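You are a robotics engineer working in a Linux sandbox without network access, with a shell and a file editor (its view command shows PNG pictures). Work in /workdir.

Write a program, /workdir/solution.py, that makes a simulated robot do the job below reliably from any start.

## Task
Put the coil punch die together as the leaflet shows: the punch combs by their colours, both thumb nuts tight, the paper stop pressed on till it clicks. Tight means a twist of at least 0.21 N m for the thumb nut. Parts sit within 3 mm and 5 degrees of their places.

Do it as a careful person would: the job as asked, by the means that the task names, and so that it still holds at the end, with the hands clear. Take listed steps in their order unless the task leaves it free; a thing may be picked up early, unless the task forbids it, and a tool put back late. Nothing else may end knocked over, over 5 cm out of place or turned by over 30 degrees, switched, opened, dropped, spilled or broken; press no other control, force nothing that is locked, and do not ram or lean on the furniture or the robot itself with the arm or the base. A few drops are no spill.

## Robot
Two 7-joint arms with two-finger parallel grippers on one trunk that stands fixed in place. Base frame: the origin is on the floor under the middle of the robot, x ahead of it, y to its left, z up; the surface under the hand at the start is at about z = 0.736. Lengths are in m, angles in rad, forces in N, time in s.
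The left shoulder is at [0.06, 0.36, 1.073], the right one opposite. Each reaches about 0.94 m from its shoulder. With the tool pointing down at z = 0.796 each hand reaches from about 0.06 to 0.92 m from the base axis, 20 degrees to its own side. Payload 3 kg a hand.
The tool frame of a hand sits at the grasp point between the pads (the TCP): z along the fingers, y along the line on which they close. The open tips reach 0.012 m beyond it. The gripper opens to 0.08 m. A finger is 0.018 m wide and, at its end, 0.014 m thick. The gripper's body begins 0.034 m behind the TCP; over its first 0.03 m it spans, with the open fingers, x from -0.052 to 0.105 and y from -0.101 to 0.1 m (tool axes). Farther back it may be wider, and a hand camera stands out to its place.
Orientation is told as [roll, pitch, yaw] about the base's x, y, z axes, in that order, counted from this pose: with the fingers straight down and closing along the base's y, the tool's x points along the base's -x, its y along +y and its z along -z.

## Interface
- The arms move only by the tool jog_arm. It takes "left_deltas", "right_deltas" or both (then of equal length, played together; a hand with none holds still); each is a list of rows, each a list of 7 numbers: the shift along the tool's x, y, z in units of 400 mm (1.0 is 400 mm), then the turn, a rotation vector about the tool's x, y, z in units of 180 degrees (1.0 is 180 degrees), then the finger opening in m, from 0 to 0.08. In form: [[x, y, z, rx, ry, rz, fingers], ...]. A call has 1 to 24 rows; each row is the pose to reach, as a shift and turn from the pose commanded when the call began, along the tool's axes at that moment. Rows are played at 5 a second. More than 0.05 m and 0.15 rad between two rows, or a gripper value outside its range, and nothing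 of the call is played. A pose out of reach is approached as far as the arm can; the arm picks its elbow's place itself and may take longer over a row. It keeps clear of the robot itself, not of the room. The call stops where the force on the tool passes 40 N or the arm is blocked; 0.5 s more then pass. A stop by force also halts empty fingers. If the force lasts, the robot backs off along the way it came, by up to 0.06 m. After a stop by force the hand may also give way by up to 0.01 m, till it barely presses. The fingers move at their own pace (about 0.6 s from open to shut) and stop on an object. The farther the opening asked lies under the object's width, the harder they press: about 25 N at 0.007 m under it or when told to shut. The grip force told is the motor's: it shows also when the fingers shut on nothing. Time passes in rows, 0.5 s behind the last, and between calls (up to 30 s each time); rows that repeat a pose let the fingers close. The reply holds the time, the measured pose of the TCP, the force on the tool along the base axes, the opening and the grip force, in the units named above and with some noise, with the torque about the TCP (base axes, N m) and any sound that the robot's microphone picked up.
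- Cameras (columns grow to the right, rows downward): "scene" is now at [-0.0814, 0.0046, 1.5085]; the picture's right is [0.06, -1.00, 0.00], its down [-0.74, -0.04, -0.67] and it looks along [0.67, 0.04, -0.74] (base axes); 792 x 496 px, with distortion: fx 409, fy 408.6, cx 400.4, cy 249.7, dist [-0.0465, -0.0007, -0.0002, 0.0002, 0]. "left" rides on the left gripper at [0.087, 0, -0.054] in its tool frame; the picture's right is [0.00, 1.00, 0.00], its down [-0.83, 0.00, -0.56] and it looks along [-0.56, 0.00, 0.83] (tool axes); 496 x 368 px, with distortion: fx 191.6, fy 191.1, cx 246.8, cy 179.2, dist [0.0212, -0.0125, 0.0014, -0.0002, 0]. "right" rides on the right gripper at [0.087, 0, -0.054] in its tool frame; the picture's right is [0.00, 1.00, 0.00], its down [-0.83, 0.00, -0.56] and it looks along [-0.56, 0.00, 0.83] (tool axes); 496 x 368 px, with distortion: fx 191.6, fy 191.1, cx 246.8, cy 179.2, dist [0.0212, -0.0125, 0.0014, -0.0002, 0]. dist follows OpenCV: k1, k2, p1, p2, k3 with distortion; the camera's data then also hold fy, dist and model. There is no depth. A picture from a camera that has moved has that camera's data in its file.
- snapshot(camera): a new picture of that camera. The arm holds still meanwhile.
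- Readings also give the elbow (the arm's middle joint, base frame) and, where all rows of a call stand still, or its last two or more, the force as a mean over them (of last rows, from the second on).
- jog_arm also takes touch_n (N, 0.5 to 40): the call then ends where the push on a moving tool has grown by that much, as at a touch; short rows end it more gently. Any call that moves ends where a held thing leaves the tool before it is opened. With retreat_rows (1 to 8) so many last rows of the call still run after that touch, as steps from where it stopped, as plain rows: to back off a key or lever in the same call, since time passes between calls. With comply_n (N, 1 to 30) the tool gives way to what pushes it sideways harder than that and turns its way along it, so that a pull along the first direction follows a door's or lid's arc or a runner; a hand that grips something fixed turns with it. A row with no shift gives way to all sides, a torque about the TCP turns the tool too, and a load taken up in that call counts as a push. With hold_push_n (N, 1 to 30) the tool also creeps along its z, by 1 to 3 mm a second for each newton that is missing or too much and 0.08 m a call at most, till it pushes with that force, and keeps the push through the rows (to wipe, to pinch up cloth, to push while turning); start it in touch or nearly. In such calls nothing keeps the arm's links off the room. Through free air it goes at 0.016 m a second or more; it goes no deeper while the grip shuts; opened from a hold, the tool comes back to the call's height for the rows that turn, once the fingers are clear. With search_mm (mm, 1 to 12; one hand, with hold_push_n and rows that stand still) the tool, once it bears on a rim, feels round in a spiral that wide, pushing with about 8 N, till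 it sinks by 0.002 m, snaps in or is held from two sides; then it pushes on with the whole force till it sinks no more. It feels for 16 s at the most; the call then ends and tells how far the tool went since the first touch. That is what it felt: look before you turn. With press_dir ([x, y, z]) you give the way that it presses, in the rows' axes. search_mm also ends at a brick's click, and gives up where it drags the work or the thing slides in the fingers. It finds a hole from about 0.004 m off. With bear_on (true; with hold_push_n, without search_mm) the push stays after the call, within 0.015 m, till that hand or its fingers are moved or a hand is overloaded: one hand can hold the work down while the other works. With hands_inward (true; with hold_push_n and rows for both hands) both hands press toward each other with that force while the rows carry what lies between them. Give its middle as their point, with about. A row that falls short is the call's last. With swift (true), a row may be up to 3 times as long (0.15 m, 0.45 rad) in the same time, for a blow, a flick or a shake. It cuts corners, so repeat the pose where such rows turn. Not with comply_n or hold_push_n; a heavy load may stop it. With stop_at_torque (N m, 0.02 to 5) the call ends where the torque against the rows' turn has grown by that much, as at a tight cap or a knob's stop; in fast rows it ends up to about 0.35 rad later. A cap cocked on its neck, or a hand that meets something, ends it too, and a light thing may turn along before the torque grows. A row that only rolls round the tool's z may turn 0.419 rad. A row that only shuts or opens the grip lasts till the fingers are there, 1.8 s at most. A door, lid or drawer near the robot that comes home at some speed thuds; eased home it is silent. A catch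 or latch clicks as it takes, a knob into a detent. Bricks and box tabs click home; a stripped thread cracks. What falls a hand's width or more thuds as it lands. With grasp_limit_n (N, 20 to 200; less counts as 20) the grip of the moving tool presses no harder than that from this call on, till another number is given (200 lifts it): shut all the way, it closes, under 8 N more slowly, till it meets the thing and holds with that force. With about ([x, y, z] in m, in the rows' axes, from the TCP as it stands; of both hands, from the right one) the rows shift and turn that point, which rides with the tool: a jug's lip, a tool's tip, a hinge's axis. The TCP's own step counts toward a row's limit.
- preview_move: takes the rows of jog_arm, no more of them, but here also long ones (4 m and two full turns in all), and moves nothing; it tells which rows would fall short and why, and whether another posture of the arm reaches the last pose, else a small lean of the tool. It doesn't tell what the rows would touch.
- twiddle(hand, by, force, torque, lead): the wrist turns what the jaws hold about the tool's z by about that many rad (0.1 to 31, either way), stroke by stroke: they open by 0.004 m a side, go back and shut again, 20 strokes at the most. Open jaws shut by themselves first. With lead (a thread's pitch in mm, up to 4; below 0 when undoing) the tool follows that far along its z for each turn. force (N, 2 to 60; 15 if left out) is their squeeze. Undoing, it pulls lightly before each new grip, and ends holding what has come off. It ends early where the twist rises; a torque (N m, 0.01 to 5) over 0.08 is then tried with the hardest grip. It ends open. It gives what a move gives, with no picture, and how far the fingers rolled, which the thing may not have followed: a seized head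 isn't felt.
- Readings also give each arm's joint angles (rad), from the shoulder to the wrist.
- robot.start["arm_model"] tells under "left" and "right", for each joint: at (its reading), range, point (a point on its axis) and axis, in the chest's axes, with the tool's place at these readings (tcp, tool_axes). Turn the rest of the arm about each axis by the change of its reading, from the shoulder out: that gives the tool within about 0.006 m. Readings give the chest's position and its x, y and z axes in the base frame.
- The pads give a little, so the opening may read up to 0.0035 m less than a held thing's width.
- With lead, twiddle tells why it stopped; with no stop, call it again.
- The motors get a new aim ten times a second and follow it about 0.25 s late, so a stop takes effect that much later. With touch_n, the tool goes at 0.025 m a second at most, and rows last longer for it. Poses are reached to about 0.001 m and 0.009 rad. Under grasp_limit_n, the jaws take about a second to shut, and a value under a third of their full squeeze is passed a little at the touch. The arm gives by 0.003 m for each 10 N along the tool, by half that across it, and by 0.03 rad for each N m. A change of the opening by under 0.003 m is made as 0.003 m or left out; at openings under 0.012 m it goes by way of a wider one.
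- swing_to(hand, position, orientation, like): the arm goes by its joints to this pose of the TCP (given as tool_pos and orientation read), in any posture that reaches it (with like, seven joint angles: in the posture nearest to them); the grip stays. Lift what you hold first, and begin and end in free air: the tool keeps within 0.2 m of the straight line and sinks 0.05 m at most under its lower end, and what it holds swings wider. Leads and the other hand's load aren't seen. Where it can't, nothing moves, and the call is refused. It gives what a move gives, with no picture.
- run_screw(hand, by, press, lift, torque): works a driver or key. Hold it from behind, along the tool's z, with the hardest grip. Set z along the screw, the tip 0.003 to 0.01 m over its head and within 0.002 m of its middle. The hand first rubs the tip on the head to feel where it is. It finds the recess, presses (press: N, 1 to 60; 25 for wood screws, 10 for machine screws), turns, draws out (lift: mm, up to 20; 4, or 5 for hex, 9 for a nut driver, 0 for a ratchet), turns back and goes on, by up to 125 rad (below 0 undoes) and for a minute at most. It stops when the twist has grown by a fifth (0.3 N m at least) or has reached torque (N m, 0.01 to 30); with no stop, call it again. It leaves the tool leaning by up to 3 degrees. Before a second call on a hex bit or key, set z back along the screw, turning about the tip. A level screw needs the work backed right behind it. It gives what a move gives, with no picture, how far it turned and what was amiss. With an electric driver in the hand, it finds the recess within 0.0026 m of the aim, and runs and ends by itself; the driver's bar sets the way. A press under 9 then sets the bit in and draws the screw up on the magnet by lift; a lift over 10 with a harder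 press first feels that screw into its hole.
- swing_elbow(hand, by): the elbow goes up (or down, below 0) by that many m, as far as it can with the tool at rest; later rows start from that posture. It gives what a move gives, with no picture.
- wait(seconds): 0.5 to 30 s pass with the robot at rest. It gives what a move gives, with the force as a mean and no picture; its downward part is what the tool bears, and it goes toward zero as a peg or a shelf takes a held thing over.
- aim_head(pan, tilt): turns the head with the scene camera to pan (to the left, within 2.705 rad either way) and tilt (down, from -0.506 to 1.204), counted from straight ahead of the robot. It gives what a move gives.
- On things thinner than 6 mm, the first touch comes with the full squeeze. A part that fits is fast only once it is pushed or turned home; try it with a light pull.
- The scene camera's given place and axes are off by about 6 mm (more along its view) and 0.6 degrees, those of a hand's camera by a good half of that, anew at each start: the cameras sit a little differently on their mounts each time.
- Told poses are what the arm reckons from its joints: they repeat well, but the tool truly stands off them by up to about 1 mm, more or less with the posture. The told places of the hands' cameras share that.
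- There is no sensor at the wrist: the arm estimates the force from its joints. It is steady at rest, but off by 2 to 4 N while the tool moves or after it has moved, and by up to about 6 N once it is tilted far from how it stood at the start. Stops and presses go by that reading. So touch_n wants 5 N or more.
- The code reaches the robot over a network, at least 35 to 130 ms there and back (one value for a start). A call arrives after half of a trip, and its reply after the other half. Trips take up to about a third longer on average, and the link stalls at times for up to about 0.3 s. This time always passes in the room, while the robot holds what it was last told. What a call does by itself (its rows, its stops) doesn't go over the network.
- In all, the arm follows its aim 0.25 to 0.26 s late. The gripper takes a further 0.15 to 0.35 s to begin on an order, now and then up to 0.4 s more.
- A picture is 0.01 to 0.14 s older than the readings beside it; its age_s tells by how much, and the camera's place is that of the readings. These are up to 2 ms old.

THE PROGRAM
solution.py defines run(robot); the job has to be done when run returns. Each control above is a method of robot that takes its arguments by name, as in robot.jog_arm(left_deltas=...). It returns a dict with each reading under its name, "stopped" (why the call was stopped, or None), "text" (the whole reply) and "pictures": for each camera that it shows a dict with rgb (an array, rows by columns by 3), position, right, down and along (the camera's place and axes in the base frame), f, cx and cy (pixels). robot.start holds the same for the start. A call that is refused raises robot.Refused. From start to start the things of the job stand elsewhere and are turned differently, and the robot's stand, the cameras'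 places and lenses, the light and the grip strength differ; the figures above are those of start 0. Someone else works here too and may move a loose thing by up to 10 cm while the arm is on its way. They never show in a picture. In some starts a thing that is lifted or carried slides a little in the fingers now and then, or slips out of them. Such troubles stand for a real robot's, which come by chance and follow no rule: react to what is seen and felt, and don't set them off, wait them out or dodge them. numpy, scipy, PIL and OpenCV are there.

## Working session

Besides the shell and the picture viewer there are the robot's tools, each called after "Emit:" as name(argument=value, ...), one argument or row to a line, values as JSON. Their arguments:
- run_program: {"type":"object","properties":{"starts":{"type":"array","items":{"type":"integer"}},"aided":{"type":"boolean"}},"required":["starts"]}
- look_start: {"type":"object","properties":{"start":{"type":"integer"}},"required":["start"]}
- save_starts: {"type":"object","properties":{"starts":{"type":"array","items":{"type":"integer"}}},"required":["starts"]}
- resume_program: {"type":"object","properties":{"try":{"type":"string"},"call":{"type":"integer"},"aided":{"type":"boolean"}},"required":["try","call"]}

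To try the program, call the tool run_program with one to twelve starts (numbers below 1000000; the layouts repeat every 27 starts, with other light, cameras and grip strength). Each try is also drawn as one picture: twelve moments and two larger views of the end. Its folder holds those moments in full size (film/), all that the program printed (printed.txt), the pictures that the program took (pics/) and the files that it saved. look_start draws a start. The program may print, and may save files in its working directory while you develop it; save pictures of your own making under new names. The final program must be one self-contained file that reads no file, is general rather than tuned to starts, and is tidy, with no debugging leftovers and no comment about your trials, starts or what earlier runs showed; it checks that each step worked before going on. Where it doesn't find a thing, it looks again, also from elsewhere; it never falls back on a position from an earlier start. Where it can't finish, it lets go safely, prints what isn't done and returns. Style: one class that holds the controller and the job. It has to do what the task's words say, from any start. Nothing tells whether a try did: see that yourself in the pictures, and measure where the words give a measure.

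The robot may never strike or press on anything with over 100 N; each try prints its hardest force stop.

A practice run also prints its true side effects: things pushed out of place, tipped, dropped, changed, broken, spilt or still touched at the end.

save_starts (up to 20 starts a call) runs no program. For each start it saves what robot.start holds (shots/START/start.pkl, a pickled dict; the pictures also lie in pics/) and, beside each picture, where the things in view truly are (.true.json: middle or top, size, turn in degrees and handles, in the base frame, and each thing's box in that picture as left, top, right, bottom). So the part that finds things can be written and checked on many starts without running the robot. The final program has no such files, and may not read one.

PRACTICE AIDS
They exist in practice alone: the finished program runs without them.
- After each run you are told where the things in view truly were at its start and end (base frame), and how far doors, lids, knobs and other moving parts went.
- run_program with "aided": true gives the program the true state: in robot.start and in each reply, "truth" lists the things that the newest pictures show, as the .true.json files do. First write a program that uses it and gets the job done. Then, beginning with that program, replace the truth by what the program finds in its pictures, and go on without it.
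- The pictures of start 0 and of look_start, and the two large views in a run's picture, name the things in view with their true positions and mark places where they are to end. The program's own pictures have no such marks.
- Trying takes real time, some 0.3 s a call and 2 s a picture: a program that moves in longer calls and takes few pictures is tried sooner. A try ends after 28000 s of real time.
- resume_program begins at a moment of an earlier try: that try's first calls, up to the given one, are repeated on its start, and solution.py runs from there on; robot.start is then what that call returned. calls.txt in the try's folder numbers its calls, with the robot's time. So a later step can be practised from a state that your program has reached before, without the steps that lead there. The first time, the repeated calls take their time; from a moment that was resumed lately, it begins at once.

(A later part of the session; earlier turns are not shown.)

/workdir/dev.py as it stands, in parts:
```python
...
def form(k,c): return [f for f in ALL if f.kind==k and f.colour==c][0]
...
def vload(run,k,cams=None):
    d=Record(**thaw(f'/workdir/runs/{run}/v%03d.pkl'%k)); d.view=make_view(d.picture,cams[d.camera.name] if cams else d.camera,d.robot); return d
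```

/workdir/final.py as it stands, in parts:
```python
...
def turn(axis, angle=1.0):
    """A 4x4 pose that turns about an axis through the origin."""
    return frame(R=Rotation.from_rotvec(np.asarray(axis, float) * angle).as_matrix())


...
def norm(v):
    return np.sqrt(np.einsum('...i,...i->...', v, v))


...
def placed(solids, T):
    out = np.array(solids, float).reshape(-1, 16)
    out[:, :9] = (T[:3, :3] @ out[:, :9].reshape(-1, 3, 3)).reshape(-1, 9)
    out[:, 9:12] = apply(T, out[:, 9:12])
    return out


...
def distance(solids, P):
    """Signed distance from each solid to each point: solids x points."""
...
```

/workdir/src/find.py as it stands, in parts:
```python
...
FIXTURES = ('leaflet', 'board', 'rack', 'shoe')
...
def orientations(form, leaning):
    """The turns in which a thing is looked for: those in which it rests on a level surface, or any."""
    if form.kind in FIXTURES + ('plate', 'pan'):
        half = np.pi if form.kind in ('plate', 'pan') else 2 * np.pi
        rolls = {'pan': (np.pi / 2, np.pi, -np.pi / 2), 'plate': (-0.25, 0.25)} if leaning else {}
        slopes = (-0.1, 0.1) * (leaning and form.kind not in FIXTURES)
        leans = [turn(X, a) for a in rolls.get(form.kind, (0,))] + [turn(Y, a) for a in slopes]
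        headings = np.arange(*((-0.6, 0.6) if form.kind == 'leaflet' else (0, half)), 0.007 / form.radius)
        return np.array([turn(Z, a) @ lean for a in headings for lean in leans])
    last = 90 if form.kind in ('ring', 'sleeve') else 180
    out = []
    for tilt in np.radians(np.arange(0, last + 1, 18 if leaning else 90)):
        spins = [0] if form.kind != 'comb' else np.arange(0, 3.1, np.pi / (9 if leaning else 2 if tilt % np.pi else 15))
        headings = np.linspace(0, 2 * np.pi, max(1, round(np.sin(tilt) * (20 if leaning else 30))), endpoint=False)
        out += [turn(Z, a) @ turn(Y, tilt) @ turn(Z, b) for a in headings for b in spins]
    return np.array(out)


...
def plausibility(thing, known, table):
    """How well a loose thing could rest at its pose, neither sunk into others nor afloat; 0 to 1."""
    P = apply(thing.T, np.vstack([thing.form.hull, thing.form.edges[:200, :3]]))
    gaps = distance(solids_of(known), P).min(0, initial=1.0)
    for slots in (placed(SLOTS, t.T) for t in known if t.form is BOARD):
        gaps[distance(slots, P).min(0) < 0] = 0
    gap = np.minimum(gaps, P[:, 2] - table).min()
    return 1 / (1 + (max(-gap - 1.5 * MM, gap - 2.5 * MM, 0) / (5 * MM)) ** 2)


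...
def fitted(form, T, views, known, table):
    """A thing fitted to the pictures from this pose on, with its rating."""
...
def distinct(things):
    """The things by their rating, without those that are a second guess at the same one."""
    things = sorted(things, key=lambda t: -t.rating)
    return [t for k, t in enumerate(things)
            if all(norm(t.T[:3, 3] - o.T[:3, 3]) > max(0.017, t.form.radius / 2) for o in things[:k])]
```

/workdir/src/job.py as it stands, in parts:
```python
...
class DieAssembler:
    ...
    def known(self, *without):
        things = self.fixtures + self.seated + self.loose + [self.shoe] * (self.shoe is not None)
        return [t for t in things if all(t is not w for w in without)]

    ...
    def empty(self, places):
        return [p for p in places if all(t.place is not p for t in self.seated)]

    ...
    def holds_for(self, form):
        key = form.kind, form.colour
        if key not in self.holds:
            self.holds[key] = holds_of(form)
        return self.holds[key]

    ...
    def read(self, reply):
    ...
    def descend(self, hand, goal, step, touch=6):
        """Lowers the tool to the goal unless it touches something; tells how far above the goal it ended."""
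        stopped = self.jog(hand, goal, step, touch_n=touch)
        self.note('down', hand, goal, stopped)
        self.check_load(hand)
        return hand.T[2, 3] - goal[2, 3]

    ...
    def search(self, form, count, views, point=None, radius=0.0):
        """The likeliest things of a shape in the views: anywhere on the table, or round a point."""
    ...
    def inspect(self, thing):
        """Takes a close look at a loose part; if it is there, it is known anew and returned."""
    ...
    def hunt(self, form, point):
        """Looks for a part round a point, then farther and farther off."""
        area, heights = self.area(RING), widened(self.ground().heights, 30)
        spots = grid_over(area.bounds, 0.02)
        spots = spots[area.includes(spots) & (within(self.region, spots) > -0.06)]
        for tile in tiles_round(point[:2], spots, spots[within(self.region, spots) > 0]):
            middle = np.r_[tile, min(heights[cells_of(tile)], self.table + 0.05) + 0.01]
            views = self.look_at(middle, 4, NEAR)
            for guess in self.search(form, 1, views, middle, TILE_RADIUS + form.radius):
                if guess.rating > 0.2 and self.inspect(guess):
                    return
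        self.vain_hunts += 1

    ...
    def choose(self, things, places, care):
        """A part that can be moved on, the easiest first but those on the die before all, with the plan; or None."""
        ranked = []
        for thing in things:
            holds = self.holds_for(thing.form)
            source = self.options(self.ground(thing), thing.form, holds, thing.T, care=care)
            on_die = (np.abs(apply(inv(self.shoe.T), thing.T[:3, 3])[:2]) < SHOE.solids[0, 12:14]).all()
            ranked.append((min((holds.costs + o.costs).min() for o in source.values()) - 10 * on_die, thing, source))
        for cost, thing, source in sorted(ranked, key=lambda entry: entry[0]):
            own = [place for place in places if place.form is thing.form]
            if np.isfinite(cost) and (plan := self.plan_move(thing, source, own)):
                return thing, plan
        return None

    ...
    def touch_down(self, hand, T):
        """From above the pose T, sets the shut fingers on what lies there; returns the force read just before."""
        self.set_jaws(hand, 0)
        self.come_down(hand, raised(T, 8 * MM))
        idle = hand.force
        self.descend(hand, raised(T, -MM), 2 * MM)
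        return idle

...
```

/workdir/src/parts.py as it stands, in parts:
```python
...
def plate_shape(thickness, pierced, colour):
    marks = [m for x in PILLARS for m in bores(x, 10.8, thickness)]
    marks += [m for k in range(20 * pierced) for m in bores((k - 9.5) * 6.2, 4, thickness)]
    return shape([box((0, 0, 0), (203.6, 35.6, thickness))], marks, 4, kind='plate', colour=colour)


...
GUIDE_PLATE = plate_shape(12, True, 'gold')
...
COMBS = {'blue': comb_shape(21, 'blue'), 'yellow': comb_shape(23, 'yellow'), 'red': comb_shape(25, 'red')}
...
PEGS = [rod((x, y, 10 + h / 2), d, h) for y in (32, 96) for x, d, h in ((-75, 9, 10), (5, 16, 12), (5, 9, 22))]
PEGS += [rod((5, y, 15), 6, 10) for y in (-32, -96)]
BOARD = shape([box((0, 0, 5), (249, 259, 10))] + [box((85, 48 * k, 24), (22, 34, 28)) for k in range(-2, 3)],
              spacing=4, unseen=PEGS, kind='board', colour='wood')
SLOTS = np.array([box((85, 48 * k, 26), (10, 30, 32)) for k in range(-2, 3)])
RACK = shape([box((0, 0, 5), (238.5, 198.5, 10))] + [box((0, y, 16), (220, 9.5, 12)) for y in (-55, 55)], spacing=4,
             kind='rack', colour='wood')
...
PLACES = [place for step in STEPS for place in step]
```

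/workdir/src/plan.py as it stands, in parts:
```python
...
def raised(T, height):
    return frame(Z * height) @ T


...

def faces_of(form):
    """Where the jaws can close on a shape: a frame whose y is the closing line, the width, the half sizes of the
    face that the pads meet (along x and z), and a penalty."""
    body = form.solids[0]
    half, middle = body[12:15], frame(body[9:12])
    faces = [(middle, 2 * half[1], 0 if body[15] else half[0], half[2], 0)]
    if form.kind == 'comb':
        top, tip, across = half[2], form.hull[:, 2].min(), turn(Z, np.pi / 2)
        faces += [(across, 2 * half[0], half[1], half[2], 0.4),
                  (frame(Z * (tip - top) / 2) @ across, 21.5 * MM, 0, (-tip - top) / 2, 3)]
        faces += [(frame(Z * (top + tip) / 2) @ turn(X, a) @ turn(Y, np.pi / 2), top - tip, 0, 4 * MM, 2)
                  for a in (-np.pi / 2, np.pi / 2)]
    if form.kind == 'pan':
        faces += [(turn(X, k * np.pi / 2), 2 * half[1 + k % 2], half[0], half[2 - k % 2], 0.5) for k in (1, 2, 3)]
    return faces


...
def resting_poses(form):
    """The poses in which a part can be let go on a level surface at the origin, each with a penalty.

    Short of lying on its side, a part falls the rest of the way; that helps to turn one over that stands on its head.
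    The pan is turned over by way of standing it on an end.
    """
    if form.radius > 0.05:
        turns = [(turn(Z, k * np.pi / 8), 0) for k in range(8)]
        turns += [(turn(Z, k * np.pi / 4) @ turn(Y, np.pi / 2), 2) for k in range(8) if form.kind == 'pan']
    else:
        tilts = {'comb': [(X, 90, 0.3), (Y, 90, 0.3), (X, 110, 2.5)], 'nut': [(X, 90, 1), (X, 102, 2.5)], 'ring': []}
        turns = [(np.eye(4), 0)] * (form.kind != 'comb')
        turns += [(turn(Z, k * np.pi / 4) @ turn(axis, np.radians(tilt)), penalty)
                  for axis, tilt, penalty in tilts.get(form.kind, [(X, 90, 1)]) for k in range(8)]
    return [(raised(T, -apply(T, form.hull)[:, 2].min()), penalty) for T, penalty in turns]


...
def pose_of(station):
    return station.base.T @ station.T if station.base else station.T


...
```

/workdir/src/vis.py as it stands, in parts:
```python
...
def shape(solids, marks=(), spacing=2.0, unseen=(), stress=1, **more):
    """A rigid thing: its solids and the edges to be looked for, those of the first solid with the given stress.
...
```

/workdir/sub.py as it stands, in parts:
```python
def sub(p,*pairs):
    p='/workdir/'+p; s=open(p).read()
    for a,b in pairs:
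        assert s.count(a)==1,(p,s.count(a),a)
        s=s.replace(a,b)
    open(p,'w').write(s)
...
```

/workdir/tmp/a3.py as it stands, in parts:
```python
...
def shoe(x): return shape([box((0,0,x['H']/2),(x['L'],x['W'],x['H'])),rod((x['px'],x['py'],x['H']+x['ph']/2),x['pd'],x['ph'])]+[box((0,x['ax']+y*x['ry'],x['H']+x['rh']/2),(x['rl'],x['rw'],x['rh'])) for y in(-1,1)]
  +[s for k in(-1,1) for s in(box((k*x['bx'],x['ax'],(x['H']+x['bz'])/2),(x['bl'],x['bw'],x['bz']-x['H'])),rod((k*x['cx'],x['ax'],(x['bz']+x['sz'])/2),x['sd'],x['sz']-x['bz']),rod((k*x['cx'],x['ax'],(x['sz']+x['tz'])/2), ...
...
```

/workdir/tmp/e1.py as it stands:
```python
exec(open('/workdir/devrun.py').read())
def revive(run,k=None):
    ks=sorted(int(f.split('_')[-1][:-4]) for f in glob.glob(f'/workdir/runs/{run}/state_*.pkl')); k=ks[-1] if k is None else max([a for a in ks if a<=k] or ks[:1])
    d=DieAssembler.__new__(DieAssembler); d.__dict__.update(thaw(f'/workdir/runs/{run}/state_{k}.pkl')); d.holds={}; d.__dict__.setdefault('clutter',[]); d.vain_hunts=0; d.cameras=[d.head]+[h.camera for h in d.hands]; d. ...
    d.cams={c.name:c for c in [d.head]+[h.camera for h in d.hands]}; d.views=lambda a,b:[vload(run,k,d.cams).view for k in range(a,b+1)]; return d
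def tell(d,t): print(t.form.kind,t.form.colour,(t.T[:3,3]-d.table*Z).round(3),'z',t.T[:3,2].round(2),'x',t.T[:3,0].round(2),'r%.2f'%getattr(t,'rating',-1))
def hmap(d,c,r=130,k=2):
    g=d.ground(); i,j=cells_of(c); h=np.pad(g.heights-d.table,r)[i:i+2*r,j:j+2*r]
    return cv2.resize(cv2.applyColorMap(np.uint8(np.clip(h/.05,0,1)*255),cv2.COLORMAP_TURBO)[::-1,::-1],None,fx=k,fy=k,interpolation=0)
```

View /workdir/tmp/m.png

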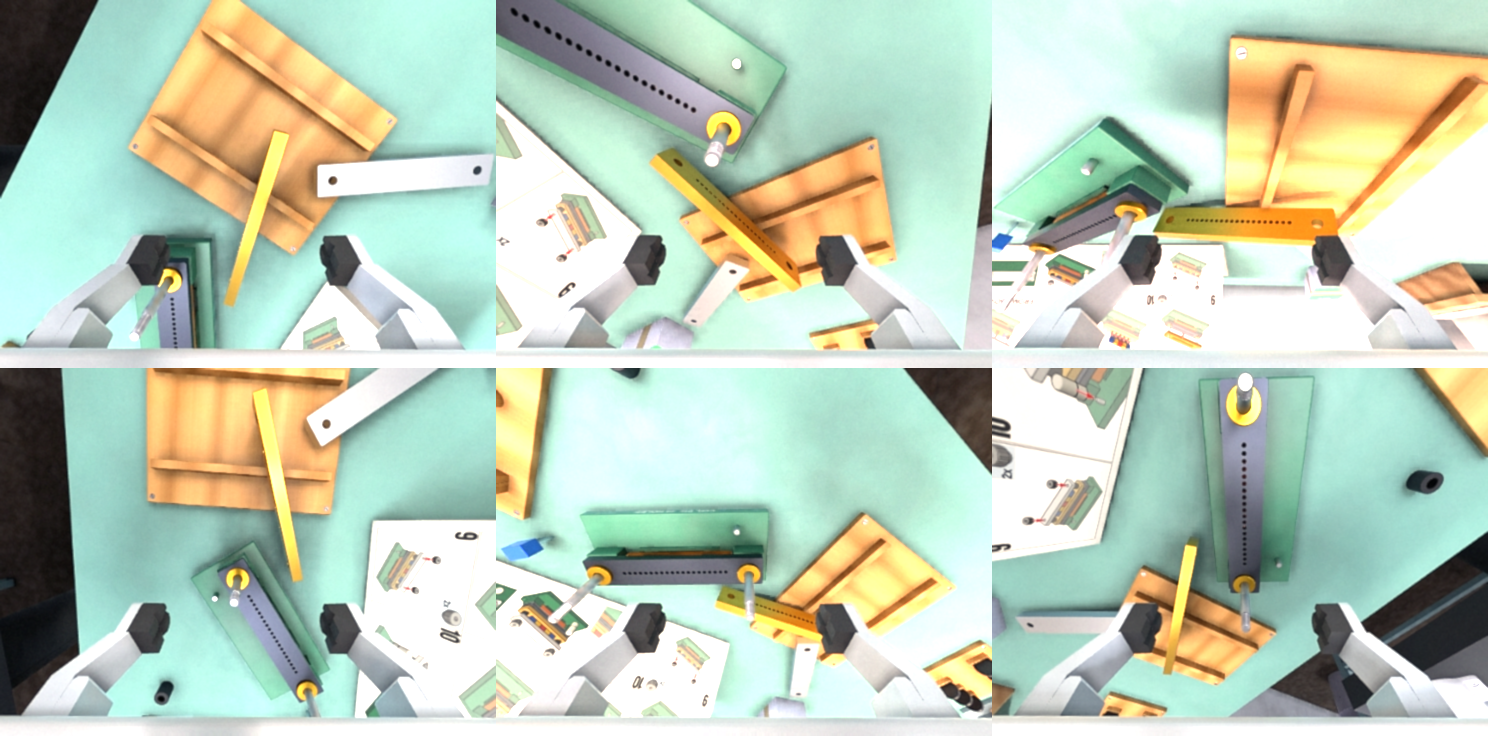

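```bash
cd /workdir && ./lg 033_start200 | awk '$1>=726 && $1<=1900' | grep -v route | cut -c1-170 | head -230
```

```text
 726 1104 147 DROPPED comb [0.672 0.087 0.161] 24/36
 729 1108 147 SETBACK the part has slipped out of the jaws
 730 1109 147 HUNT comb [0.672 0.087 0.891]
 748 1133 154 found comb yellow v139-142 [0.672 0.096 0.082] 0.27
 758 1151 159 found comb yellow v143-145 [0.68 0.094 0.075] 0.23
 758 1151 159 found comb yellow v143-145 [0.672 0.098 0.081] 0.25
 770 1170 160 found comb yellow v146-149
 789 1198 164 found comb yellow v150-153
 807 1225 167 found comb yellow v154-157
 826 1249 170 found comb yellow v158-161 [0.543 0.369 0.038] 0.27
 838 1266 172 found comb yellow v162-164
 838 1266 172 found comb yellow v162-164
 856 1294 175 found comb yellow v165-168
 872 1317 180 found comb yellow v169-172 [0.635 -0.133 0.043] 0.27 [0.668 -0.173 0.058] 0.20
 883 1334 183 found comb yellow v173-175
 883 1334 183 found comb yellow v173-175
 901 1364 187 found comb yellow v176-179
 916 1388 189 found comb yellow v180-183
 935 1419 192 found comb yellow v184-187
 952 1445 192 found comb yellow v188-191
 970 1471 197 found comb yellow v192-195 [0.686 -0.193 0.056] 0.27
 981 1488 201 found comb yellow v196-198
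 981 1488 201 found comb yellow v196-198
 998 1515 201 found comb yellow v199-202
1014 1539 204 found comb yellow v203-206
1031 1564 211 found comb yellow v207-210 [0.68 0.098 0.081] 0.26
1043 1583 215 found comb yellow v211-213 [0.679 0.087 0.079] 0.21
1043 1583 215 found comb yellow v211-213 [0.679 0.087 0.079] 0.21
1061 1613 217 found comb yellow v214-217
1078 1640 219 found comb yellow v218-221
1079 1643 221 PLAN comb blue right > seat c0.7/0.7 w16 lean -10>-10 drop 0
1086 1658 222 pick v222 [-0.4 -0.5 0.4] [1.4 0.8 0.5] 0.63 86.00
1089 1663 222 down [0. 0.3 0.6] F1 w40.0 
1095 1668 222 load v224 [0.2 0.3 0.3] [-0.2 -0.2 0.] r0.59 0.08 0.12 0.59 0.44
1100 1674 222 load v225 [0.1 -0.1 -0.] [0. 0.6 -0.] r0.35 -0.21 0.16 0.35 0.35
1100 1674 222 die v225 [0.4 -0.4 -0.3] [0. 0. 0.] r0.57 272.00 0.57 0.67
1102 1679 222 down [1.1 -0.1 0.] F0 w15.3 
1103 1681 222 down [0.5 -0.2 1.7] F3 w15.3 
1108 1686 222 seat v226 [1. -0.8 -0.] [0.2 0.6 -0.] r0.78
1109 1688 224 PLAN comb blue right > seat c0.9/0.9 w16 lean -11>-10 drop 0
1113 1695 224 pick v227 [-0.5 -0.5 0.] [0.5 -0.3 0.9] 0.79 86.00
1116 1700 224 down [0.2 0.2 0.5] F1 w39.4 
1122 1705 224 load v229 [0.4 0.4 -0.7] [-0.2 1.8 0.] r0.62 0.08 0.08 0.62 0.53
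1128 1712 225 load v230 [0.3 -0.2 0.6] [0. -1.3 -0.] r0.69 0.28 0.06 0.69 0.38
1128 1712 225 die v230 [-0. -0.2 -0.] [0. -0. -0.1] r0.63 254.00 0.63 0.66
1130 1717 225 down [0.7 0. 2.8] F0 w15.3 STOP
1131 1720 225 <jog_arm>  [-0.0008, -0.0005, -0.0197] /  it sank and bears again, or is held from two sides (M)
1131 1720 225 down [1.2 -0.2 -0.1] F1 w15.3 
1136 1726 225 seat v231 [0.6 -0.6 1.4] [0.6 0.1 0.] r0.74
1137 1727 226 PLAN comb yellow right > seat c0.8/0.8 w16 lean 5>0 drop 0
1143 1735 227 pick v232 [0.3 -0.2 -0.1] [-1.1 1.3 0.1] 0.63 87.00
1146 1740 227 down [0.5 -0.1 0.4] F1 w39.4 
1152 1746 227 load v234 [-0.2 0.4 -0.5] [-0.2 0.7 -0.] r0.58 0.11 0.11 0.58 0.58
1154 1749 227 DROPPED comb [0.682 0. 0.167] 13/36
1157 1753 227 SETBACK the part has slipped out of the jaws
1158 1754 227 HUNT comb [0.682 0. 0.897]
1175 1776 228 found comb yellow v235-238 [0.784 -0.038 0.008] 0.64
1194 1805 230 found comb yellow v239-241 [0.783 -0.038 0.008] 0.62
1194 1805 230 found comb yellow v239-241 [0.783 -0.038 0.008] 0.62
1195 1808 233 PLAN comb red right > seat c3.8/3.8 w24 lean -12>80 drop 12
1200 1818 233 pick v242 [0.1 0.2 -0.2] [0.2 -0.1 0.5] 0.50 100.00
1203 1823 233 down [0.6 0.6 0.6] F-0 w34.1 
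1209 1828 234 load v244 [-0.4 0. -0.1] [0. 1.4 0.] r0.54 0.30 0.16 0.54 0.22
1219 1840 234 load v245 [-0.1 0.1 0.2] [0.1 -3.3 0.3] r0.60 0.27 0.07 0.60 0.45
1219 1840 234 die v245 [-0.1 -0.8 -0.2] [0.1 -0. -0.] r0.62 341.50 0.62 0.66
1221 1844 234 down [0.9 0.1 7.2] F4 w23.1 STOP
1222 1861 234 <jog_arm>  [0.0024, -0.0023, 0.0001]
1222 1861 234 down [3.1 2.3 28.4] F6 w23.1 
1227 1866 234 load v246 [-0.4 0.3 0.] [0. -0.3 0.2] r0.62 0.11 0.03 0.62 0.42
1227 1866 234 die v246 [0.2 -0.9 -0.2] [0.1 0. 0.] r0.53 324.25 0.53 0.67
1229 1870 234 down [-0.2 -0.3 6.8] F5 w23.1 STOP
1230 1887 234 <jog_arm>  [0.0025, 0.0017, -0.0002]
1230 1887 234 down [-1.8 2.3 27.8] F8 w23.1 
1230 1887 234 SETBACK the part does not go home
1237 1900 235 down [0.3 -0.3 20.7] F0 w23.1 STOP
1258 1928 236 found shoe green v247-250 [0.658 0.11 -0.] 0.46
1271 1945 236 found comb red v251-253 [0.461 0.15 0.008] 0.65
1272 1947 237 PLAN comb red left > seat c2.6/2.6 w24 lean 52>-40 drop 0
1276 1954 237 pick v254 [-0. 0.1 -0.5] [0. -1. 0.1] 0.62 140.00
1279 1959 237 down [0. -0.1 0.1] F-2 w47.7 
1285 1965 238 load v256 [-0.1 -0.3 0.2] [0.2 -0.1 -0.1] r0.54 0.13 0.07 0.54 0.50
1292 1973 238 load v257 [-0.2 0.2 -0.6] [-0.1 1. 0.1] r0.31 0.02 0.21 0.31 0.47
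1292 1973 238 die v257 [-0.1 -0.3 -0.4] [0. -0. 0.1] r0.55 732.00 0.55 0.55
1294 1977 238 down [-0. 0. 3.7] F-2 w23.4 STOP
1295 1979 238 <jog_arm>  [-0.0003, 0.0003, -0.0069] /  it sank and bears again, or is held from two sides (M)
1295 1979 238 down [-0.1 -0.8 17.3] F-2 w23.4 
1296 1988 238 <jog_arm>  [-0.0004, 0.0015, -0.0006] /  it sank and bears again, or is held from two sides (M)
1296 1988 238 down [-1.7 -1.4 16.2] F1 w23.4 
1301 1993 238 load v258 [0.2 0.2 -0.] [-0.1 -0.2 0.1] r0.36 0.01 0.01 0.36 0.41
1301 1993 238 die v258 [-0.4 -0.3 -0.3] [0. -0. 0.1] r0.56 706.00 0.56 0.59
1303 1997 238 down [0.1 0.2 3.2] F-2 w23.4 STOP
1304 2000 238 <jog_arm>  [-0.0007, 0.0003, -0.007] /  it sank and bears again, or is held from two sides (M)
1304 2000 238 down [-0.2 -0.9 17.1] F-1 w23.4 
1305 2017 238 <jog_arm>  [-0.0016, 0.0015, -0.0014]
1305 2017 238 down [-1.8 -2.5 15.3] F3 w23.4 
1306 2034 238 <jog_arm>  [0.0007, 0.0004, -0.0001]
1306 2034 238 down [-2.2 -1.6 15.3] F1 w23.5 
1306 2034 238 SETBACK the part does not go home
1312 2045 239 down [-0. -0.6 22.3] F-0 w23.5 STOP
1329 2067 240 found shoe green v259-262 [0.658 0.111 -0.] 0.43
1342 2083 240 found comb red v263-265 [0.46 0.151 0.009] 0.71
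1343 2084 243 PLAN comb red right > seat c3.3/3.3 w24 lean 32>-60 drop 0
1350 2099 243 pick v266 [0.1 0.2 -0.5] [-0.8 -0.7 0.3] 0.60 158.00
1353 2105 243 down [-0.3 -0.1 -0.5] F-1 w48.0 
1359 2110 243 load v268 [-0.1 -0.3 0.] [0.1 -0.5 -0.1] r0.54 0.16 0.06 0.54 0.41
1365 2118 244 load v269 [-0.1 0.4 0.1] [-0.1 -0.8 0.2] r0.49 0.21 0.19 0.49 0.51
1365 2118 244 die v269 [-0.3 -0.7 -1.2] [0.2 0. 0.2] r0.49 675.25 0.26 0.49
1367 2122 244 down [-0.5 -0.2 -0.] F2 w23.4 
1368 2124 244 down [-0.1 -0.1 18.7] F4 w23.4 STOP
1369 2141 244 <jog_arm>  [-0.0013, -0.0017, 0.0001]
1369 2141 244 down [1.3 -1.6 18.7] F10 w23.4 
1374 2146 244 load v270 [-0.3 0.1 -0.4] [-0. 0.5 0.] r0.50 0.16 0.17 0.50 0.50
1374 2146 244 die v270 [0.2 -0. 0.2] [0. 0. -0.1] r0.28 679.25 0.28 0.45
1376 2150 244 down [-0.7 -0.6 2.6] F6 w23.4 
1377 2168 244 <jog_arm>  [-0.0011, 0.0013, -0.0003]
1377 2168 244 down [-1.1 -1.5 17.7] F9 w23.4 
1378 2183 244 <jog_arm>  [-0.0015, -0.0017, 0.0005] /  it sank and bears again, or is held from two sides (M)
1378 2183 244 down [0.3 -3.5 18.1] F2 w23.4 
1378 2183 244 SETBACK the part does not go home
1384 2195 245 down [-0.1 0.1 21.2] F-0 w23.4 STOP
1404 2222 246 found shoe green v271-274 [0.658 0.111 -0.] 0.45
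1417 2240 246 found comb red v275-277 [0.46 0.15 0.008] 0.67
1418 2242 249 PLAN comb red left > seat c3.6/3.6 w24 lean -31>60 drop 0
1422 2250 249 pick v278 [-0.6 0.1 0.1] [-0.1 0.7 -0.1] 0.64 82.00
1425 2254 249 down [-0.1 0.4 -0.1] F-0 w48.0 
1431 2260 249 load v280 [-0.1 0. -0.3] [0. 1. -0.] r0.68 0.48 0.16 0.68 0.26
1438 2269 250 load v281 [0. -0. 0.] [-0. -0.1 0.] r0.57 -0.10 0.56 0.57 0.58
1438 2269 250 die v281 [0.1 -0.3 -0.] [0. 0. 0.1] r0.72 303.50 0.72 0.74
1440 2273 250 down [0. -0.3 0.8] F-3 w23.4 
1441 2275 250 down [0.1 -0. 17.1] F-2 w23.4 STOP
1442 2292 250 <jog_arm>  [0.0005, 0.0012, -0.0002]
1442 2292 250 down [-0.7 0.4 16.7] F2 w23.4 
1447 2297 250 load v282 [-0.1 0. -0.1] [0. 0.3 -0.] r0.57 0.12 0.21 0.57 0.40
1447 2297 250 die v282 [-0. -0.1 -0.] [0. 0. 0.1] r0.68 302.50 0.68 0.72
1449 2301 250 down [0.2 0.4 0.1] F-4 w23.4 
1450 2302 250 down [-0. -0.1 16.8] F-3 w23.4 STOP
1451 2319 250 <jog_arm>  [-0.0005, 0.0017, -0.0002]
1451 2319 250 down [-1.6 -0.2 16.4] F3 w23.4 
1451 2319 250 SETBACK the part does not go home
1458 2333 251 down [-0.4 0.4 21.2] F-0 w23.4 STOP
1475 2356 252 found shoe green v283-286 [0.659 0.111 -0.] 0.42
1489 2375 252 found comb red v287-289 [0.46 0.15 0.009] 0.67
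1490 2377 255 PLAN comb red left > seat c4.4/4.4 w24 lean 12>-80 drop 11
1495 2388 255 pick v290 [-0.3 0.2 0.2] [2.8 0.3 0.4] 0.56 158.00
1498 2393 255 down [-0. 0.5 -0.2] F1 w48.0 
1504 2398 256 load v292 [0.3 0.4 0.5] [-0. -1.4 0.1] r0.50 0.07 0.01 0.50 0.35
1512 2411 256 load v293 [0.1 -0.3 -0.] [0. 0.1 -0.] r0.50 0.13 0.14 0.50 0.51
1512 2411 256 die v293 [-0.1 -0.3 -0.2] [0. -0. 0.1] r0.33 642.25 0.33 0.42
1514 2415 256 down [-0.2 -0.1 2.5] F-5 w23.1 STOP
1515 2418 256 <jog_arm>  [-0.0008, 0.0003, -0.0169] /  it sank and bears again, or is held from two sides (M)
1515 2418 256 down [-0.3 -0.4 6.5] F-3 w23.1 
1520 2424 256 seat v294 [0.2 -0.3 -0.2] [-0.5 0.3 0.1] r0.42
1521 2425 266 SLIDE comb 0 [0.014 -0.058 0.] 1.9188394086909322
1530 2449 266 pick v295 [-0.1 -0.1 -0.1] [0.9 0. -0.4] 0.58 140.00
1533 2453 266 down [0.2 -0.2 0.5] F0 w0.0 
1534 2455 266 <jog_arm> stops so far: 1, the hardest at 40 N /  the force on the tool passed its limit at 40 N (the readings are from after the stop) (M)
1534 2455 266 down [0.2 -0.1 1.5] F-0 w0.0 STOP
1540 2460 266 bear [-0.9 -1. 6.6] [0.9 0.3 4.7] [0.789 -0.035 0.76]
1541 2462 266 bear [0.5 4. 7.5] [1.1 2.2 4.9] [0.792 -0.048 0.76]
1542 2463 266 bear [0.1 3.6 6.2] [0.5 2.3 4.8] [0.795 -0.062 0.76]
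1543 2465 266 bear [0.2 3.4 7.1] [0.9 1.8 4.6] [0.799 -0.077 0.76]
1562 2491 267 found comb yellow v296-298 [0.797 -0.096 0.008] 0.60
1562 2491 267 found comb yellow v296-298 [0.796 -0.096 0.008] 0.62
1563 2492 278 PLAN comb yellow right > spot [0.46 0.15] z0 c3.3/8.0 w43 lean -1>-0 drop 0
1566 2507 278 pick v299 [0. -0.2 -0.1] [-0.1 -0.2 0.3] 0.58 140.00
1569 2512 278 down [-0.1 -0.4 -0.7] F0 w66.6 
1575 2518 278 load v301 [0.1 0. -0.3] [0.3 1. -0.2] r0.48 -0.01 0.00 0.48 0.64
1576 2520 278 DROPPED comb [0.788 -0.088 0.058] 1/48
1579 2524 278 SETBACK the part has slipped out of the jaws
1580 2525 278 HUNT comb [0.788 -0.088 0.789]
1597 2548 280 found comb yellow v302-305 [0.799 -0.096 0.008] 0.74
1610 2564 281 found comb yellow v306-308 [0.798 -0.096 0.009] 0.64
1610 2564 281 found comb yellow v306-308 [0.798 -0.096 0.009] 0.64
1611 2566 292 PLAN comb yellow right > spot [0.46 0.15] z0 c3.2/8.0 w43 lean -0>-0 drop 0
1614 2579 292 pick v309 [-0.2 -0.4 -0.1] [-0.3 0.8 -0.2] 0.60 140.00
1617 2584 292 down [-0.2 0.1 0.5] F-0 w67.0 
1623 2590 292 load v311 [0.1 0. -0.2] [0.1 1.2 -0.1] r0.53 0.05 0.01 0.53 0.56
1630 2600 292 load v312 [-0. 0. 0.] [0.2 1.2 -0.1] r0.44 -0.00 0.30 0.44 0.59
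1632 2604 292 <jog_arm> stops so far: 1, the hardest at 40 N
1632 2604 292 down [-0.1 0.4 6.4] F0 w42.4 STOP
1647 2622 300 found comb yellow v313-315 [0.46 0.15 0.008] 0.49
1647 2622 300 found comb yellow v313-315 [0.46 0.15 0.009] 0.57
1648 2631 303 PLAN comb yellow left > seat c3.2/3.2 w24 lean -1>90 drop 11
1656 2646 304 pick v316 [0.7 0.7 -0.] [0.8 -0.1 0.3] 0.68 114.00
1659 2651 304 down [-0.2 0. -0.1] F-1 w48.0 
1665 2656 304 load v318 [-0.3 -0.1 -0.1] [0. 0.8 0.1] r0.56 0.22 0.05 0.56 0.21
1670 2665 304 <jog_arm> stops so far: 1, the hardest at 40 N
1672 2666 304 load v319 [-0.1 0.1 -0.1] [-0. -0.1 -0.] r0.61 0.06 0.12 0.61 0.35
1672 2666 304 die v319 [-0. -0.6 -0.2] [0.1 -0. 0.1] r0.39 193.00 0.39 0.54
1674 2669 304 <jog_arm> stops so far: 1, the hardest at 40 N
1674 2669 304 down [0.4 2. 22.9] F-5 w23.4 STOP
1675 2686 304 <jog_arm>  [-0.0008, 0.0012, 0.0] / stops so far: 1, the hardest at 40 N
1675 2686 304 down [-0.7 0.6 41.8] F3 w23.4 
1678 2690 304 <jog_arm> stops so far: 1, the hardest at 40 N
1680 2692 304 load v320 [0. -0. 0.3] [-0. -2.1 0.] r0.55 0.17 0.09 0.55 0.40
1680 2692 304 die v320 [0. -0.4 -0.1] [0. -0. 0.1] r0.41 195.00 0.41 0.53
1682 2695 305 <jog_arm> stops so far: 1, the hardest at 40 N
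1682 2695 305 down [0.7 1.9 22.5] F-2 w23.4 STOP
1683 2712 305 <jog_arm>  [0.001, -0.0005, -0.0001] / stops so far: 1, the hardest at 40 N
1683 2712 305 down [0.9 2. 41.5] F0 w23.4 
1683 2712 305 SETBACK the part does not go home
1690 2725 305 <jog_arm> stops so far: 1, the hardest at 40 N
1690 2725 305 down [0.5 0.6 21.1] F0 w23.4 STOP
1708 2750 306 found shoe green v321-324 [0.658 0.111 0.] 0.43
1720 2766 306 found comb yellow v325-327 [0.461 0.149 0.009] 0.69
1721 2768 310 PLAN comb yellow left > seat c3.3/3.3 w24 lean -2>90 drop 11
1724 2775 310 pick v328 [-0.2 -0.1 -0.4] [1. 2.1 -0.3] 0.64 114.00
1727 2780 310 down [-0. 0.1 -0.1] F0 w48.0 
1733 2785 310 load v330 [0.3 0.1 -0.1] [-0. 2.7 -0.] r0.50 0.20 0.24 0.50 0.29
1734 2787 310 <swing_to> stops so far: 1, the hardest at 40 N / stopped (left hand): the held thing left the tool (M)
1735 2788 310 SETBACK the part has slipped out of the jaws
1736 2789 310 HUNT comb [0.496 0.149 0.792]
1753 2812 311 found comb yellow v331-334 [0.471 0.11 0.008] 0.68
1764 2826 315 found comb yellow v335-337 [0.471 0.11 0.009] 0.59
1764 2826 315 found comb yellow v335-337 [0.471 0.11 0.009] 0.59
1765 2830 318 PLAN comb yellow left > seat c3.7/3.7 w24 lean 42>-50 drop 11
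1772 2843 318 pick v338 [0. -0. -0.4] [0.3 0.5 -0.5] 0.74 124.50
1775 2849 318 down [-0.2 0.9 -0.1] F-0 w48.0 
1781 2854 318 load v340 [-0.4 0.2 0.3] [0. -0.2 0.] r0.34 -0.05 0.01 0.34 0.48
1785 2862 319 <jog_arm> stops so far: 1, the hardest at 40 N
1787 2863 319 load v341 [0. 0.1 0.] [-0.1 -0.4 0.1] r0.47 0.15 0.14 0.47 0.48
1787 2863 319 die v341 [-0.1 -0.4 -0.4] [0. -0. 0.1] r0.56 646.75 0.56 0.60
1789 2867 319 <jog_arm> stops so far: 1, the hardest at 40 N
1789 2867 319 down [-0.6 0.9 22.6] F-2 w23.1 STOP
1790 2884 319 <jog_arm>  [0.0006, 0.0026, 0.0] / stops so far: 1, the hardest at 40 N
1790 2884 319 down [-2.6 1.2 41.7] F4 w23.1 
1793 2888 319 <jog_arm> stops so far: 1, the hardest at 40 N
1795 2889 319 load v342 [-0.8 -0.2 -1.1] [0. 1.6 -0.] r0.47 0.14 0.15 0.47 0.49
1795 2889 319 die v342 [0.1 -0.4 -0.3] [0. -0. 0.] r0.53 651.75 0.53 0.58
1797 2893 319 <jog_arm> stops so far: 1, the hardest at 40 N
```

```bash
cd /workdir && grep -n "def shape" -A32 src/geo.py src/vis.py | cut -d- -f2- | head -70; cat stress.py; cat sub.py
```

```text
src/vis.py:51:def shape(solids, marks=(), spacing=2.0, unseen=(), stress=1, **more):
52-    """A rigid thing: its solids and the edges to be looked for, those of the first solid with the given stress.
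53-
54-    Unseen solids block views and hands only.
55-    """
56-    edges = []
57-    for s in solids:
58-        rows = rod_edges(s[12:15], min(spacing, 2.5) * MM) if s[15] else box_edges(s[12:15], spacing * MM)
59-        edges.append(placed_edges(rows, frame(s[9:12], s[:9].reshape(3, 3))))
60-    edges[0][:, 15] *= stress
61-    every, edges = np.array([*solids, *unseen]), np.vstack([*edges, *marks])
62-    edges = edges[distance(every, edges[:, :3] + 0.3 * MM * (edges[:, 6:9] + edges[:, 9:12])).min(0) > -0.25 * MM]
63-    hull = np.vstack([corners(s) for s in every])
64-    order = np.argsort(np.random.default_rng(0).exponential(1 / edges[:, 15]))
65-    return Record(solids=every, edges=edges[order], hull=hull, radius=norm(hull).max(), **more)
66-
67-
68-def joined(base, parts):
69-    """A thing and the parts that sit on it as one thing."""
70-    members = [(t.form, inv(base.T) @ t.T) for t in (base, *parts)]
71-    form = Record(**vars(base.form))
72-    form.solids = np.vstack([placed(f.solids, T) for f, T in members])
73-    form.edges = np.vstack([placed_edges(f.edges, T) for f, T in members])
74-    return Record(form=form, T=base.T)
75-
76-
77-def facing_eye(edges, eyes):
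78-    """For eyes in a shape's axes: how squarely each edge's two faces are seen, and whether the edge shows."""
79-    facing = np.stack([eyes @ n.T - (n * edges[:, :3]).sum(1) for n in (edges[:, 6:9], edges[:, 9:12])], -1)
80-    facing /= norm(eyes)[:, None, None]
81-    return facing, np.where(edges[:, 14] > 0, facing[..., 0] * facing[..., 1] < 0, np.maximum(*facing.T).T > 0.05)
82-
83-
exec(open('/workdir/devrun.py').read())
class Stress(Dev):
    """lets parts fall on the way, to try the recovery"""
    P={'pan':.9,'plate':.5,'ring':.6,'comb':.25,'sleeve':.5,'nut':.5,'stop':.8}
    def __init__(s,robot):
        Dev.__init__(s,robot); s.dice=np.random.default_rng(int(os.getcwd().split('start')[-1].split('_')[0])); s.spent=getattr(s,'spent',set())
    def follow(s,hand,T,q,ground):
        if hand.load and len(s.seated) not in s.spent:
            s.spent.add(len(s.seated)); kind=hand.load.form.kind
            if s.dice.random()<s.P[kind]:
                s.get_clear(hand,ground); pts=s.riding_points(hand)
                stops=route(hand.arm,ground,pts,hand.q,q,s.region) or route(hand.arm,ground,pts,hand.q,q)
                if stops:
                    Q=np.vstack([np.linspace(c,d,12) for c,d in zip([hand.q]+stops,stops)]); k=s.dice.integers(1,len(Q)); F=forward(hand.arm,Q)[0]
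                    Dev.follow(s,hand,F[k],Q[k],ground)
                    if kind=='pan':
                        s.jog(hand,raised(hand.aim,.06)); s.jog(hand,hand.aim@turn(X,s.dice.choice([-.9,.9])))
                    s.log('DROPPED',kind,(hand.T[:3,3]-s.table*Z).round(3),'%d/%d'%(k,len(Q)))
                    s.set_jaws(hand,hand.width+.012); s.read(s.robot.wait(seconds=1)); s.set_jaws(hand,0); s.check_load(hand)
        Dev.follow(s,hand,T,q,ground)
def run(robot):
    import builtins; g=globals(); p=builtins.print; g['print']=lambda *a,**k: p(*a,**k) if k or not str(a[0]).startswith(('Setback','The thumb')) else None
    Stress(robot).assemble()
def sub(p,*pairs):
    p='/workdir/'+p; s=open(p).read()
    for a,b in pairs:
        assert s.count(a)==1,(p,s.count(a),a)
        s=s.replace(a,b)
    open(p,'w').write(s)
def between(p,a,b,new):
    p='/workdir/'+p; s=open(p).read(); i=s.index(a); j=s.index(b,i+1) if b else len(s)
    open(p,'w').write(s[:i]+new+s[j:])
```

```bash
cd /workdir && cp -r src old/src_ctx9a && cat > tmp/ed.py <<'E'
import sys; sys.path.insert(0,'/workdir')
from sub import *
sub('src/vis.py',("def shape(solids, marks=(), spacing=2.0, unseen=(), stress=1, **more):","def shape(solids, marks=(), spacing=2.0, unseen=(), hollows=(), stress=1, **more):"),
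("    Unseen solids block views and hands only.\n","    Unseen solids block views and hands only. Into the hollows other things may reach.\n"),
("    return Record(solids=every, edges=edges[order], hull=hull, radius=norm(hull).max(), **more)","    return Record(solids=every, hollows=np.array(hollows), edges=edges[order], hull=hull, radius=norm(hull).max(),\n                  **more)"))
sub('src/parts.py',("    return shape([box((0, 0, 0), (203.6, 35.6, thickness))], marks, 4, kind='plate', colour=colour)",
"    row = [box((0, 0, 0), (124, 7, thickness + 2))] * pierced\n    return shape([box((0, 0, 0), (203.6, 35.6, thickness))], marks, 4, hollows=row, kind='plate', colour=colour)"),
("""BOARD = shape([box((0, 0, 5), (249, 259, 10))] + [box((85, 48 * k, 24), (22, 34, 28)) for k in range(-2, 3)],
              spacing=4, unseen=PEGS, kind='board', colour='wood')
SLOTS = np.array([box((85, 48 * k, 26), (10, 30, 32)) for k in range(-2, 3)])
""","""SLOTS = [box((85, 48 * k, 26), (10, 30, 32)) for k in range(-2, 3)]
BOARD = shape([box((0, 0, 5), (249, 259, 10))] + [box((85, 48 * k, 24), (22, 34, 28)) for k in range(-2, 3)],
              spacing=4, unseen=PEGS, hollows=SLOTS, kind='board', colour='wood')
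"""))
sub('src/find.py',("""    for slots in (placed(SLOTS, t.T) for t in known if t.form is BOARD):
        gaps[distance(slots, P).min(0) < 0] = 0
""","""    for hollows in (placed(t.form.hollows, t.T) for t in known if len(t.form.hollows)):
        gaps[distance(hollows, P).min(0) < 0] = 0
"""),
("""        rolls = {'pan': (np.pi / 2, np.pi, -np.pi / 2), 'plate': (-0.25, 0.25)} if leaning else {}
        slopes = (-0.1, 0.1) * (leaning and form.kind not in FIXTURES)
        leans = [turn(X, a) for a in rolls.get(form.kind, (0,))] + [turn(Y, a) for a in slopes]
""","""        rolls = {'pan': (np.pi / 2, np.pi, -np.pi / 2), 'plate': (-0.25, 0.25, np.pi / 2)} if leaning else {}
        slopes = (-0.1, 0.1) * (leaning and form.kind not in FIXTURES)
        leans = [turn(X, a) for a in rolls.get(form.kind, (0,))]
        leans += [turn(Y, a) @ turn(X, b) for a in slopes for b in (0, np.pi / 2)]
"""))
sub('src/job.py',("        self.descend(hand, raised(T, -MM), 2 * MM)\n        return idle","        self.descend(hand, raised(T, -MM), MM)\n        return idle"))
E
python tmp/ed.py; cat > tmp/q2.py <<'E'
exec(open('/workdir/tmp/e1.py').read())
import time
d=revive('033_start200',735); print([t.form.kind for t in d.seated], [t.form.colour for t in d.loose if t.form.kind=='comb'])
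f=COMBS['yellow']
for p in PLACES:
    if p.form is f: print((d.shoe.T@p.T)[:3,3]-d.table*Z)
for a,b in((139,142),(143,145),(207,210),(211,213)):
    vs=d.views(a,b); t0=time.time()
    for t in d.search(f,1,vs,np.array([.672,.087,d.table+.06]),.2): tell(d,t)
    for p in PLACES:
        if p.form is f: print('  home',end=' '); tell(d,fitted(f,d.shoe.T@p.T,vs,d.known(),d.table))
    print(time.time()-t0)
d=revive('033_start205',405); f=GUIDE_PLATE; d.loose=[t for t in d.loose if t.form is not f]
for a,b in((80,83),(84,87),(88,91),(96,99),(100,102),(107,109),(111,113)):
    vs=d.views(a,b); t0=time.time()
    for t in d.search(f,1,vs,np.array([.638,.362,d.table+.03]),.27): tell(d,t)
    print(a,time.time()-t0)
E
export OMP_NUM_THREADS=1; python tmp/q2.py
```

```text
['pan', 'plate', 'ring', 'ring', 'plate'] ['red', 'blue', 'blue', 'yellow']
[0.669 0.137 0.075]
[0.672 0.087 0.075]
comb yellow [0.671 0.087 0.074] z [-0.01 -0.    1.  ] x [ 0.08 -1.   -0.  ] r0.71
  home comb yellow [0.668 0.136 0.074] z [0.15 0.01 0.99] x [ 0.13 -0.99 -0.01] r0.07
  home comb yellow [0.671 0.087 0.074] z [-0.01 -0.    1.  ] x [ 0.08 -1.   -0.  ] r0.71
4.669785022735596
comb yellow [0.672 0.093 0.082] z [ 0.07 -1.   -0.06] x [-0.02  0.06 -1.  ] r0.25
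  home comb yellow [0.669 0.136 0.075] z [-0.06  0.09  0.99] x [-0.05 -1.    0.09] r0.12
  home comb yellow [0.671 0.087 0.075] z [-0. -0.  1.] x [ 0.06 -1.   -0.  ] r0.72
3.4815757274627686
comb yellow [0.672 0.086 0.074] z [-0.    0.02  1.  ] x [-0.03  1.   -0.02] r0.64
  home comb yellow [0.669 0.136 0.075] z [0.   0.06 1.  ] x [ 0.04 -1.    0.06] r0.14
  home comb yellow [0.671 0.087 0.075] z [-0. -0.  1.] x [ 0.05 -1.   -0.  ] r0.75
1.7051396369934082
comb yellow [ 0.715 -0.109  0.051] z [-0.12 -0.28 -0.95] x [ 0.13 -0.96  0.27] r0.23
  home comb yellow [0.668 0.137 0.075] z [-0.04  0.05  1.  ] x [ 0.08 -1.    0.05] r0.12
  home comb yellow [0.671 0.087 0.074] z [-0.   -0.01  1.  ] x [ 0.07 -1.   -0.01] r0.68
1.7891876697540283
plate gold [0.647 0.36  0.036] z [0.97 0.25 0.06] x [-0.26  0.95  0.17] r0.70
80 2.340102434158325
plate gold [0.533 0.342 0.028] z [0.08 0.02 1.  ] x [ 1.    0.05 -0.08] r0.11
84 2.201298952102661
plate gold [0.5   0.427 0.018] z [-0.    0.01  1.  ] x [ 0.09  1.   -0.01] r0.07
88 3.550368070602417
plate gold [0.65  0.355 0.032] z [0.98 0.2  0.04] x [-0.21  0.97  0.1 ] r0.35
96 1.7912755012512207
plate gold [0.647 0.36  0.036] z [0.97 0.25 0.06] x [-0.26  0.95  0.17] r0.56
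100 2.069725275039673
plate gold [0.704 0.589 0.019] z [0.28 0.   0.96] x [ 0.15  0.99 -0.04] r0.44
107 2.9142956733703613
plate gold [0.649 0.361 0.035] z [0.96 0.23 0.15] x [-0.26  0.95  0.17] r0.67
111 2.12713360786438
```

```bash
cd /workdir && cat > tmp/ed.py <<'E'
import sys; sys.path.insert(0,'/workdir')
from sub import *
sub('src/job.py',('''        """Looks for a part round a point, then farther and farther off."""
''','''        """Looks for a part round a point, then farther and farther off. It may also have fallen into its place."""
        homes = [self.shoe.T @ place.T for place in self.empty(PLACES) if place.form is form]
'''),
("""            for guess in self.search(form, 1, views, middle, TILE_RADIUS + form.radius):
                if guess.rating > 0.2 and self.inspect(guess):
                    return
""","""            guesses = [fitted(form, T, views, self.known(), self.table) for T in homes]
            for guess in distinct(guesses + self.search(form, 1, views, middle, TILE_RADIUS + form.radius))[:1]:
                if guess.rating > 0.2 and self.inspect(guess):
                    return
"""),
("            own = [place for place in places if place.form is thing.form]\n","            own = [place for place in places if place.form is thing.form and not stands_on_edge(thing)]\n"))
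sub('src/plan.py',("""    if form.kind == 'pan':
        faces += [(turn(X, k * np.pi / 2), 2 * half[1 + k % 2], half[0], half[2 - k % 2], 0.5) for k in (1, 2, 3)]
    return faces
""","""    return faces + [(turn(X, k * np.pi / 2), 2 * half[1 + k % 2], half[0], half[2 - k % 2], 0.5)
                    for k in {'pan': (1, 2, 3), 'plate': (1, 3)}.get(form.kind, ())]
"""),
("    The pan is turned over by way of standing it on an end.\n","    The pan is turned over by way of standing it on an end. A plate on its edge is tilted till it topples.\n"),
("""for k in range(8) if form.kind == 'pan']
""","""for k in range(8) if form.kind == 'pan']
        turns += [(turn(Z, k * np.pi / 4) @ turn(X, 1.1), 2) for k in range(8) if form.kind == 'plate']
"""),
("def faces_of(form):","""def stands_on_edge(thing):
    return thing.form.kind == 'plate' and abs(thing.T[2, 1]) > 0.7


def faces_of(form):"""))
E
python tmp/ed.py; cat > tmp/q3.py <<'E'
exec(open('/workdir/tmp/e1.py').read())
import time
d=revive('033_start205',405); f=GUIDE_PLATE; d.loose=[t for t in d.loose if t.form is not f]
t=d.search(f,1,d.views(80,83),np.array([.638,.362,d.table+.03]),.27)[0]; d.loose.append(t); tell(d,t)
for h in d.hands: h.load=None
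t0=time.time(); print(len(d.holds_for(f).costs), time.time()-t0)
c=d.choose([t],STEPS[3],1.0); print(time.time()-t0)
if c:
    p=c[1]; print(p.hand.name,p.cost,p.width,pose_of(p.station).round(2),p.take.round(2),p.leave.round(2))
# duplicates
d=revive('033_start200',120)
vs=d.views(1,22) if 0 else [vload('033_start200',k,d.cams).view for k in range(1,20)]
for t in d.loose:
    g=fitted(t.form,t.T,vs,d.known(),d.table); print(t.form.kind,t.form.colour,'%.2f dup %.2f'%(t.rating,g.rating))
E
export OMP_NUM_THREADS=1; python tmp/q3.py
```

```text
plate gold [0.647 0.36  0.036] z [0.97 0.25 0.06] x [-0.26  0.95  0.17] r0.70
3833 2.8973143100738525
4.303695440292358
left 2.3092200775407044 0.012 [[-0.71  0.32 -0.63  0.45]
 [-0.71 -0.32  0.63  0.13]
 [ 0.    0.89  0.45  0.75]
 [ 0.    0.    0.    1.  ]] [[-0.26  0.97  0.01  0.65]
 [ 0.95  0.25  0.18  0.36]
 [ 0.17  0.06 -0.98  0.78]
 [ 0.    0.    0.    1.  ]] [[-0.71 -0.63 -0.32  0.45]
 [-0.71  0.63  0.32  0.12]
 [-0.    0.45 -0.89  0.76]
 [ 0.    0.    0.    1.  ]]
plate slate 0.57 dup 0.23
plate gold 0.80 dup 0.24
plate steel 0.85 dup 0.28
comb blue 0.55 dup 0.17
comb blue 0.54 dup 0.17
comb yellow 0.57 dup 0.18
comb yellow 0.56 dup 0.18
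comb red 0.71 dup 0.21
sleeve black 0.72 dup 0.23
sleeve black 0.71 dup 0.26
ring gold 0.72 dup 0.22
ring gold 0.60 dup 0.19
stop white 0.67 dup 0.22
nut steel 0.82 dup 0.26
nut steel 0.80 dup 0.26
pan orange 0.72 dup 0.22
```

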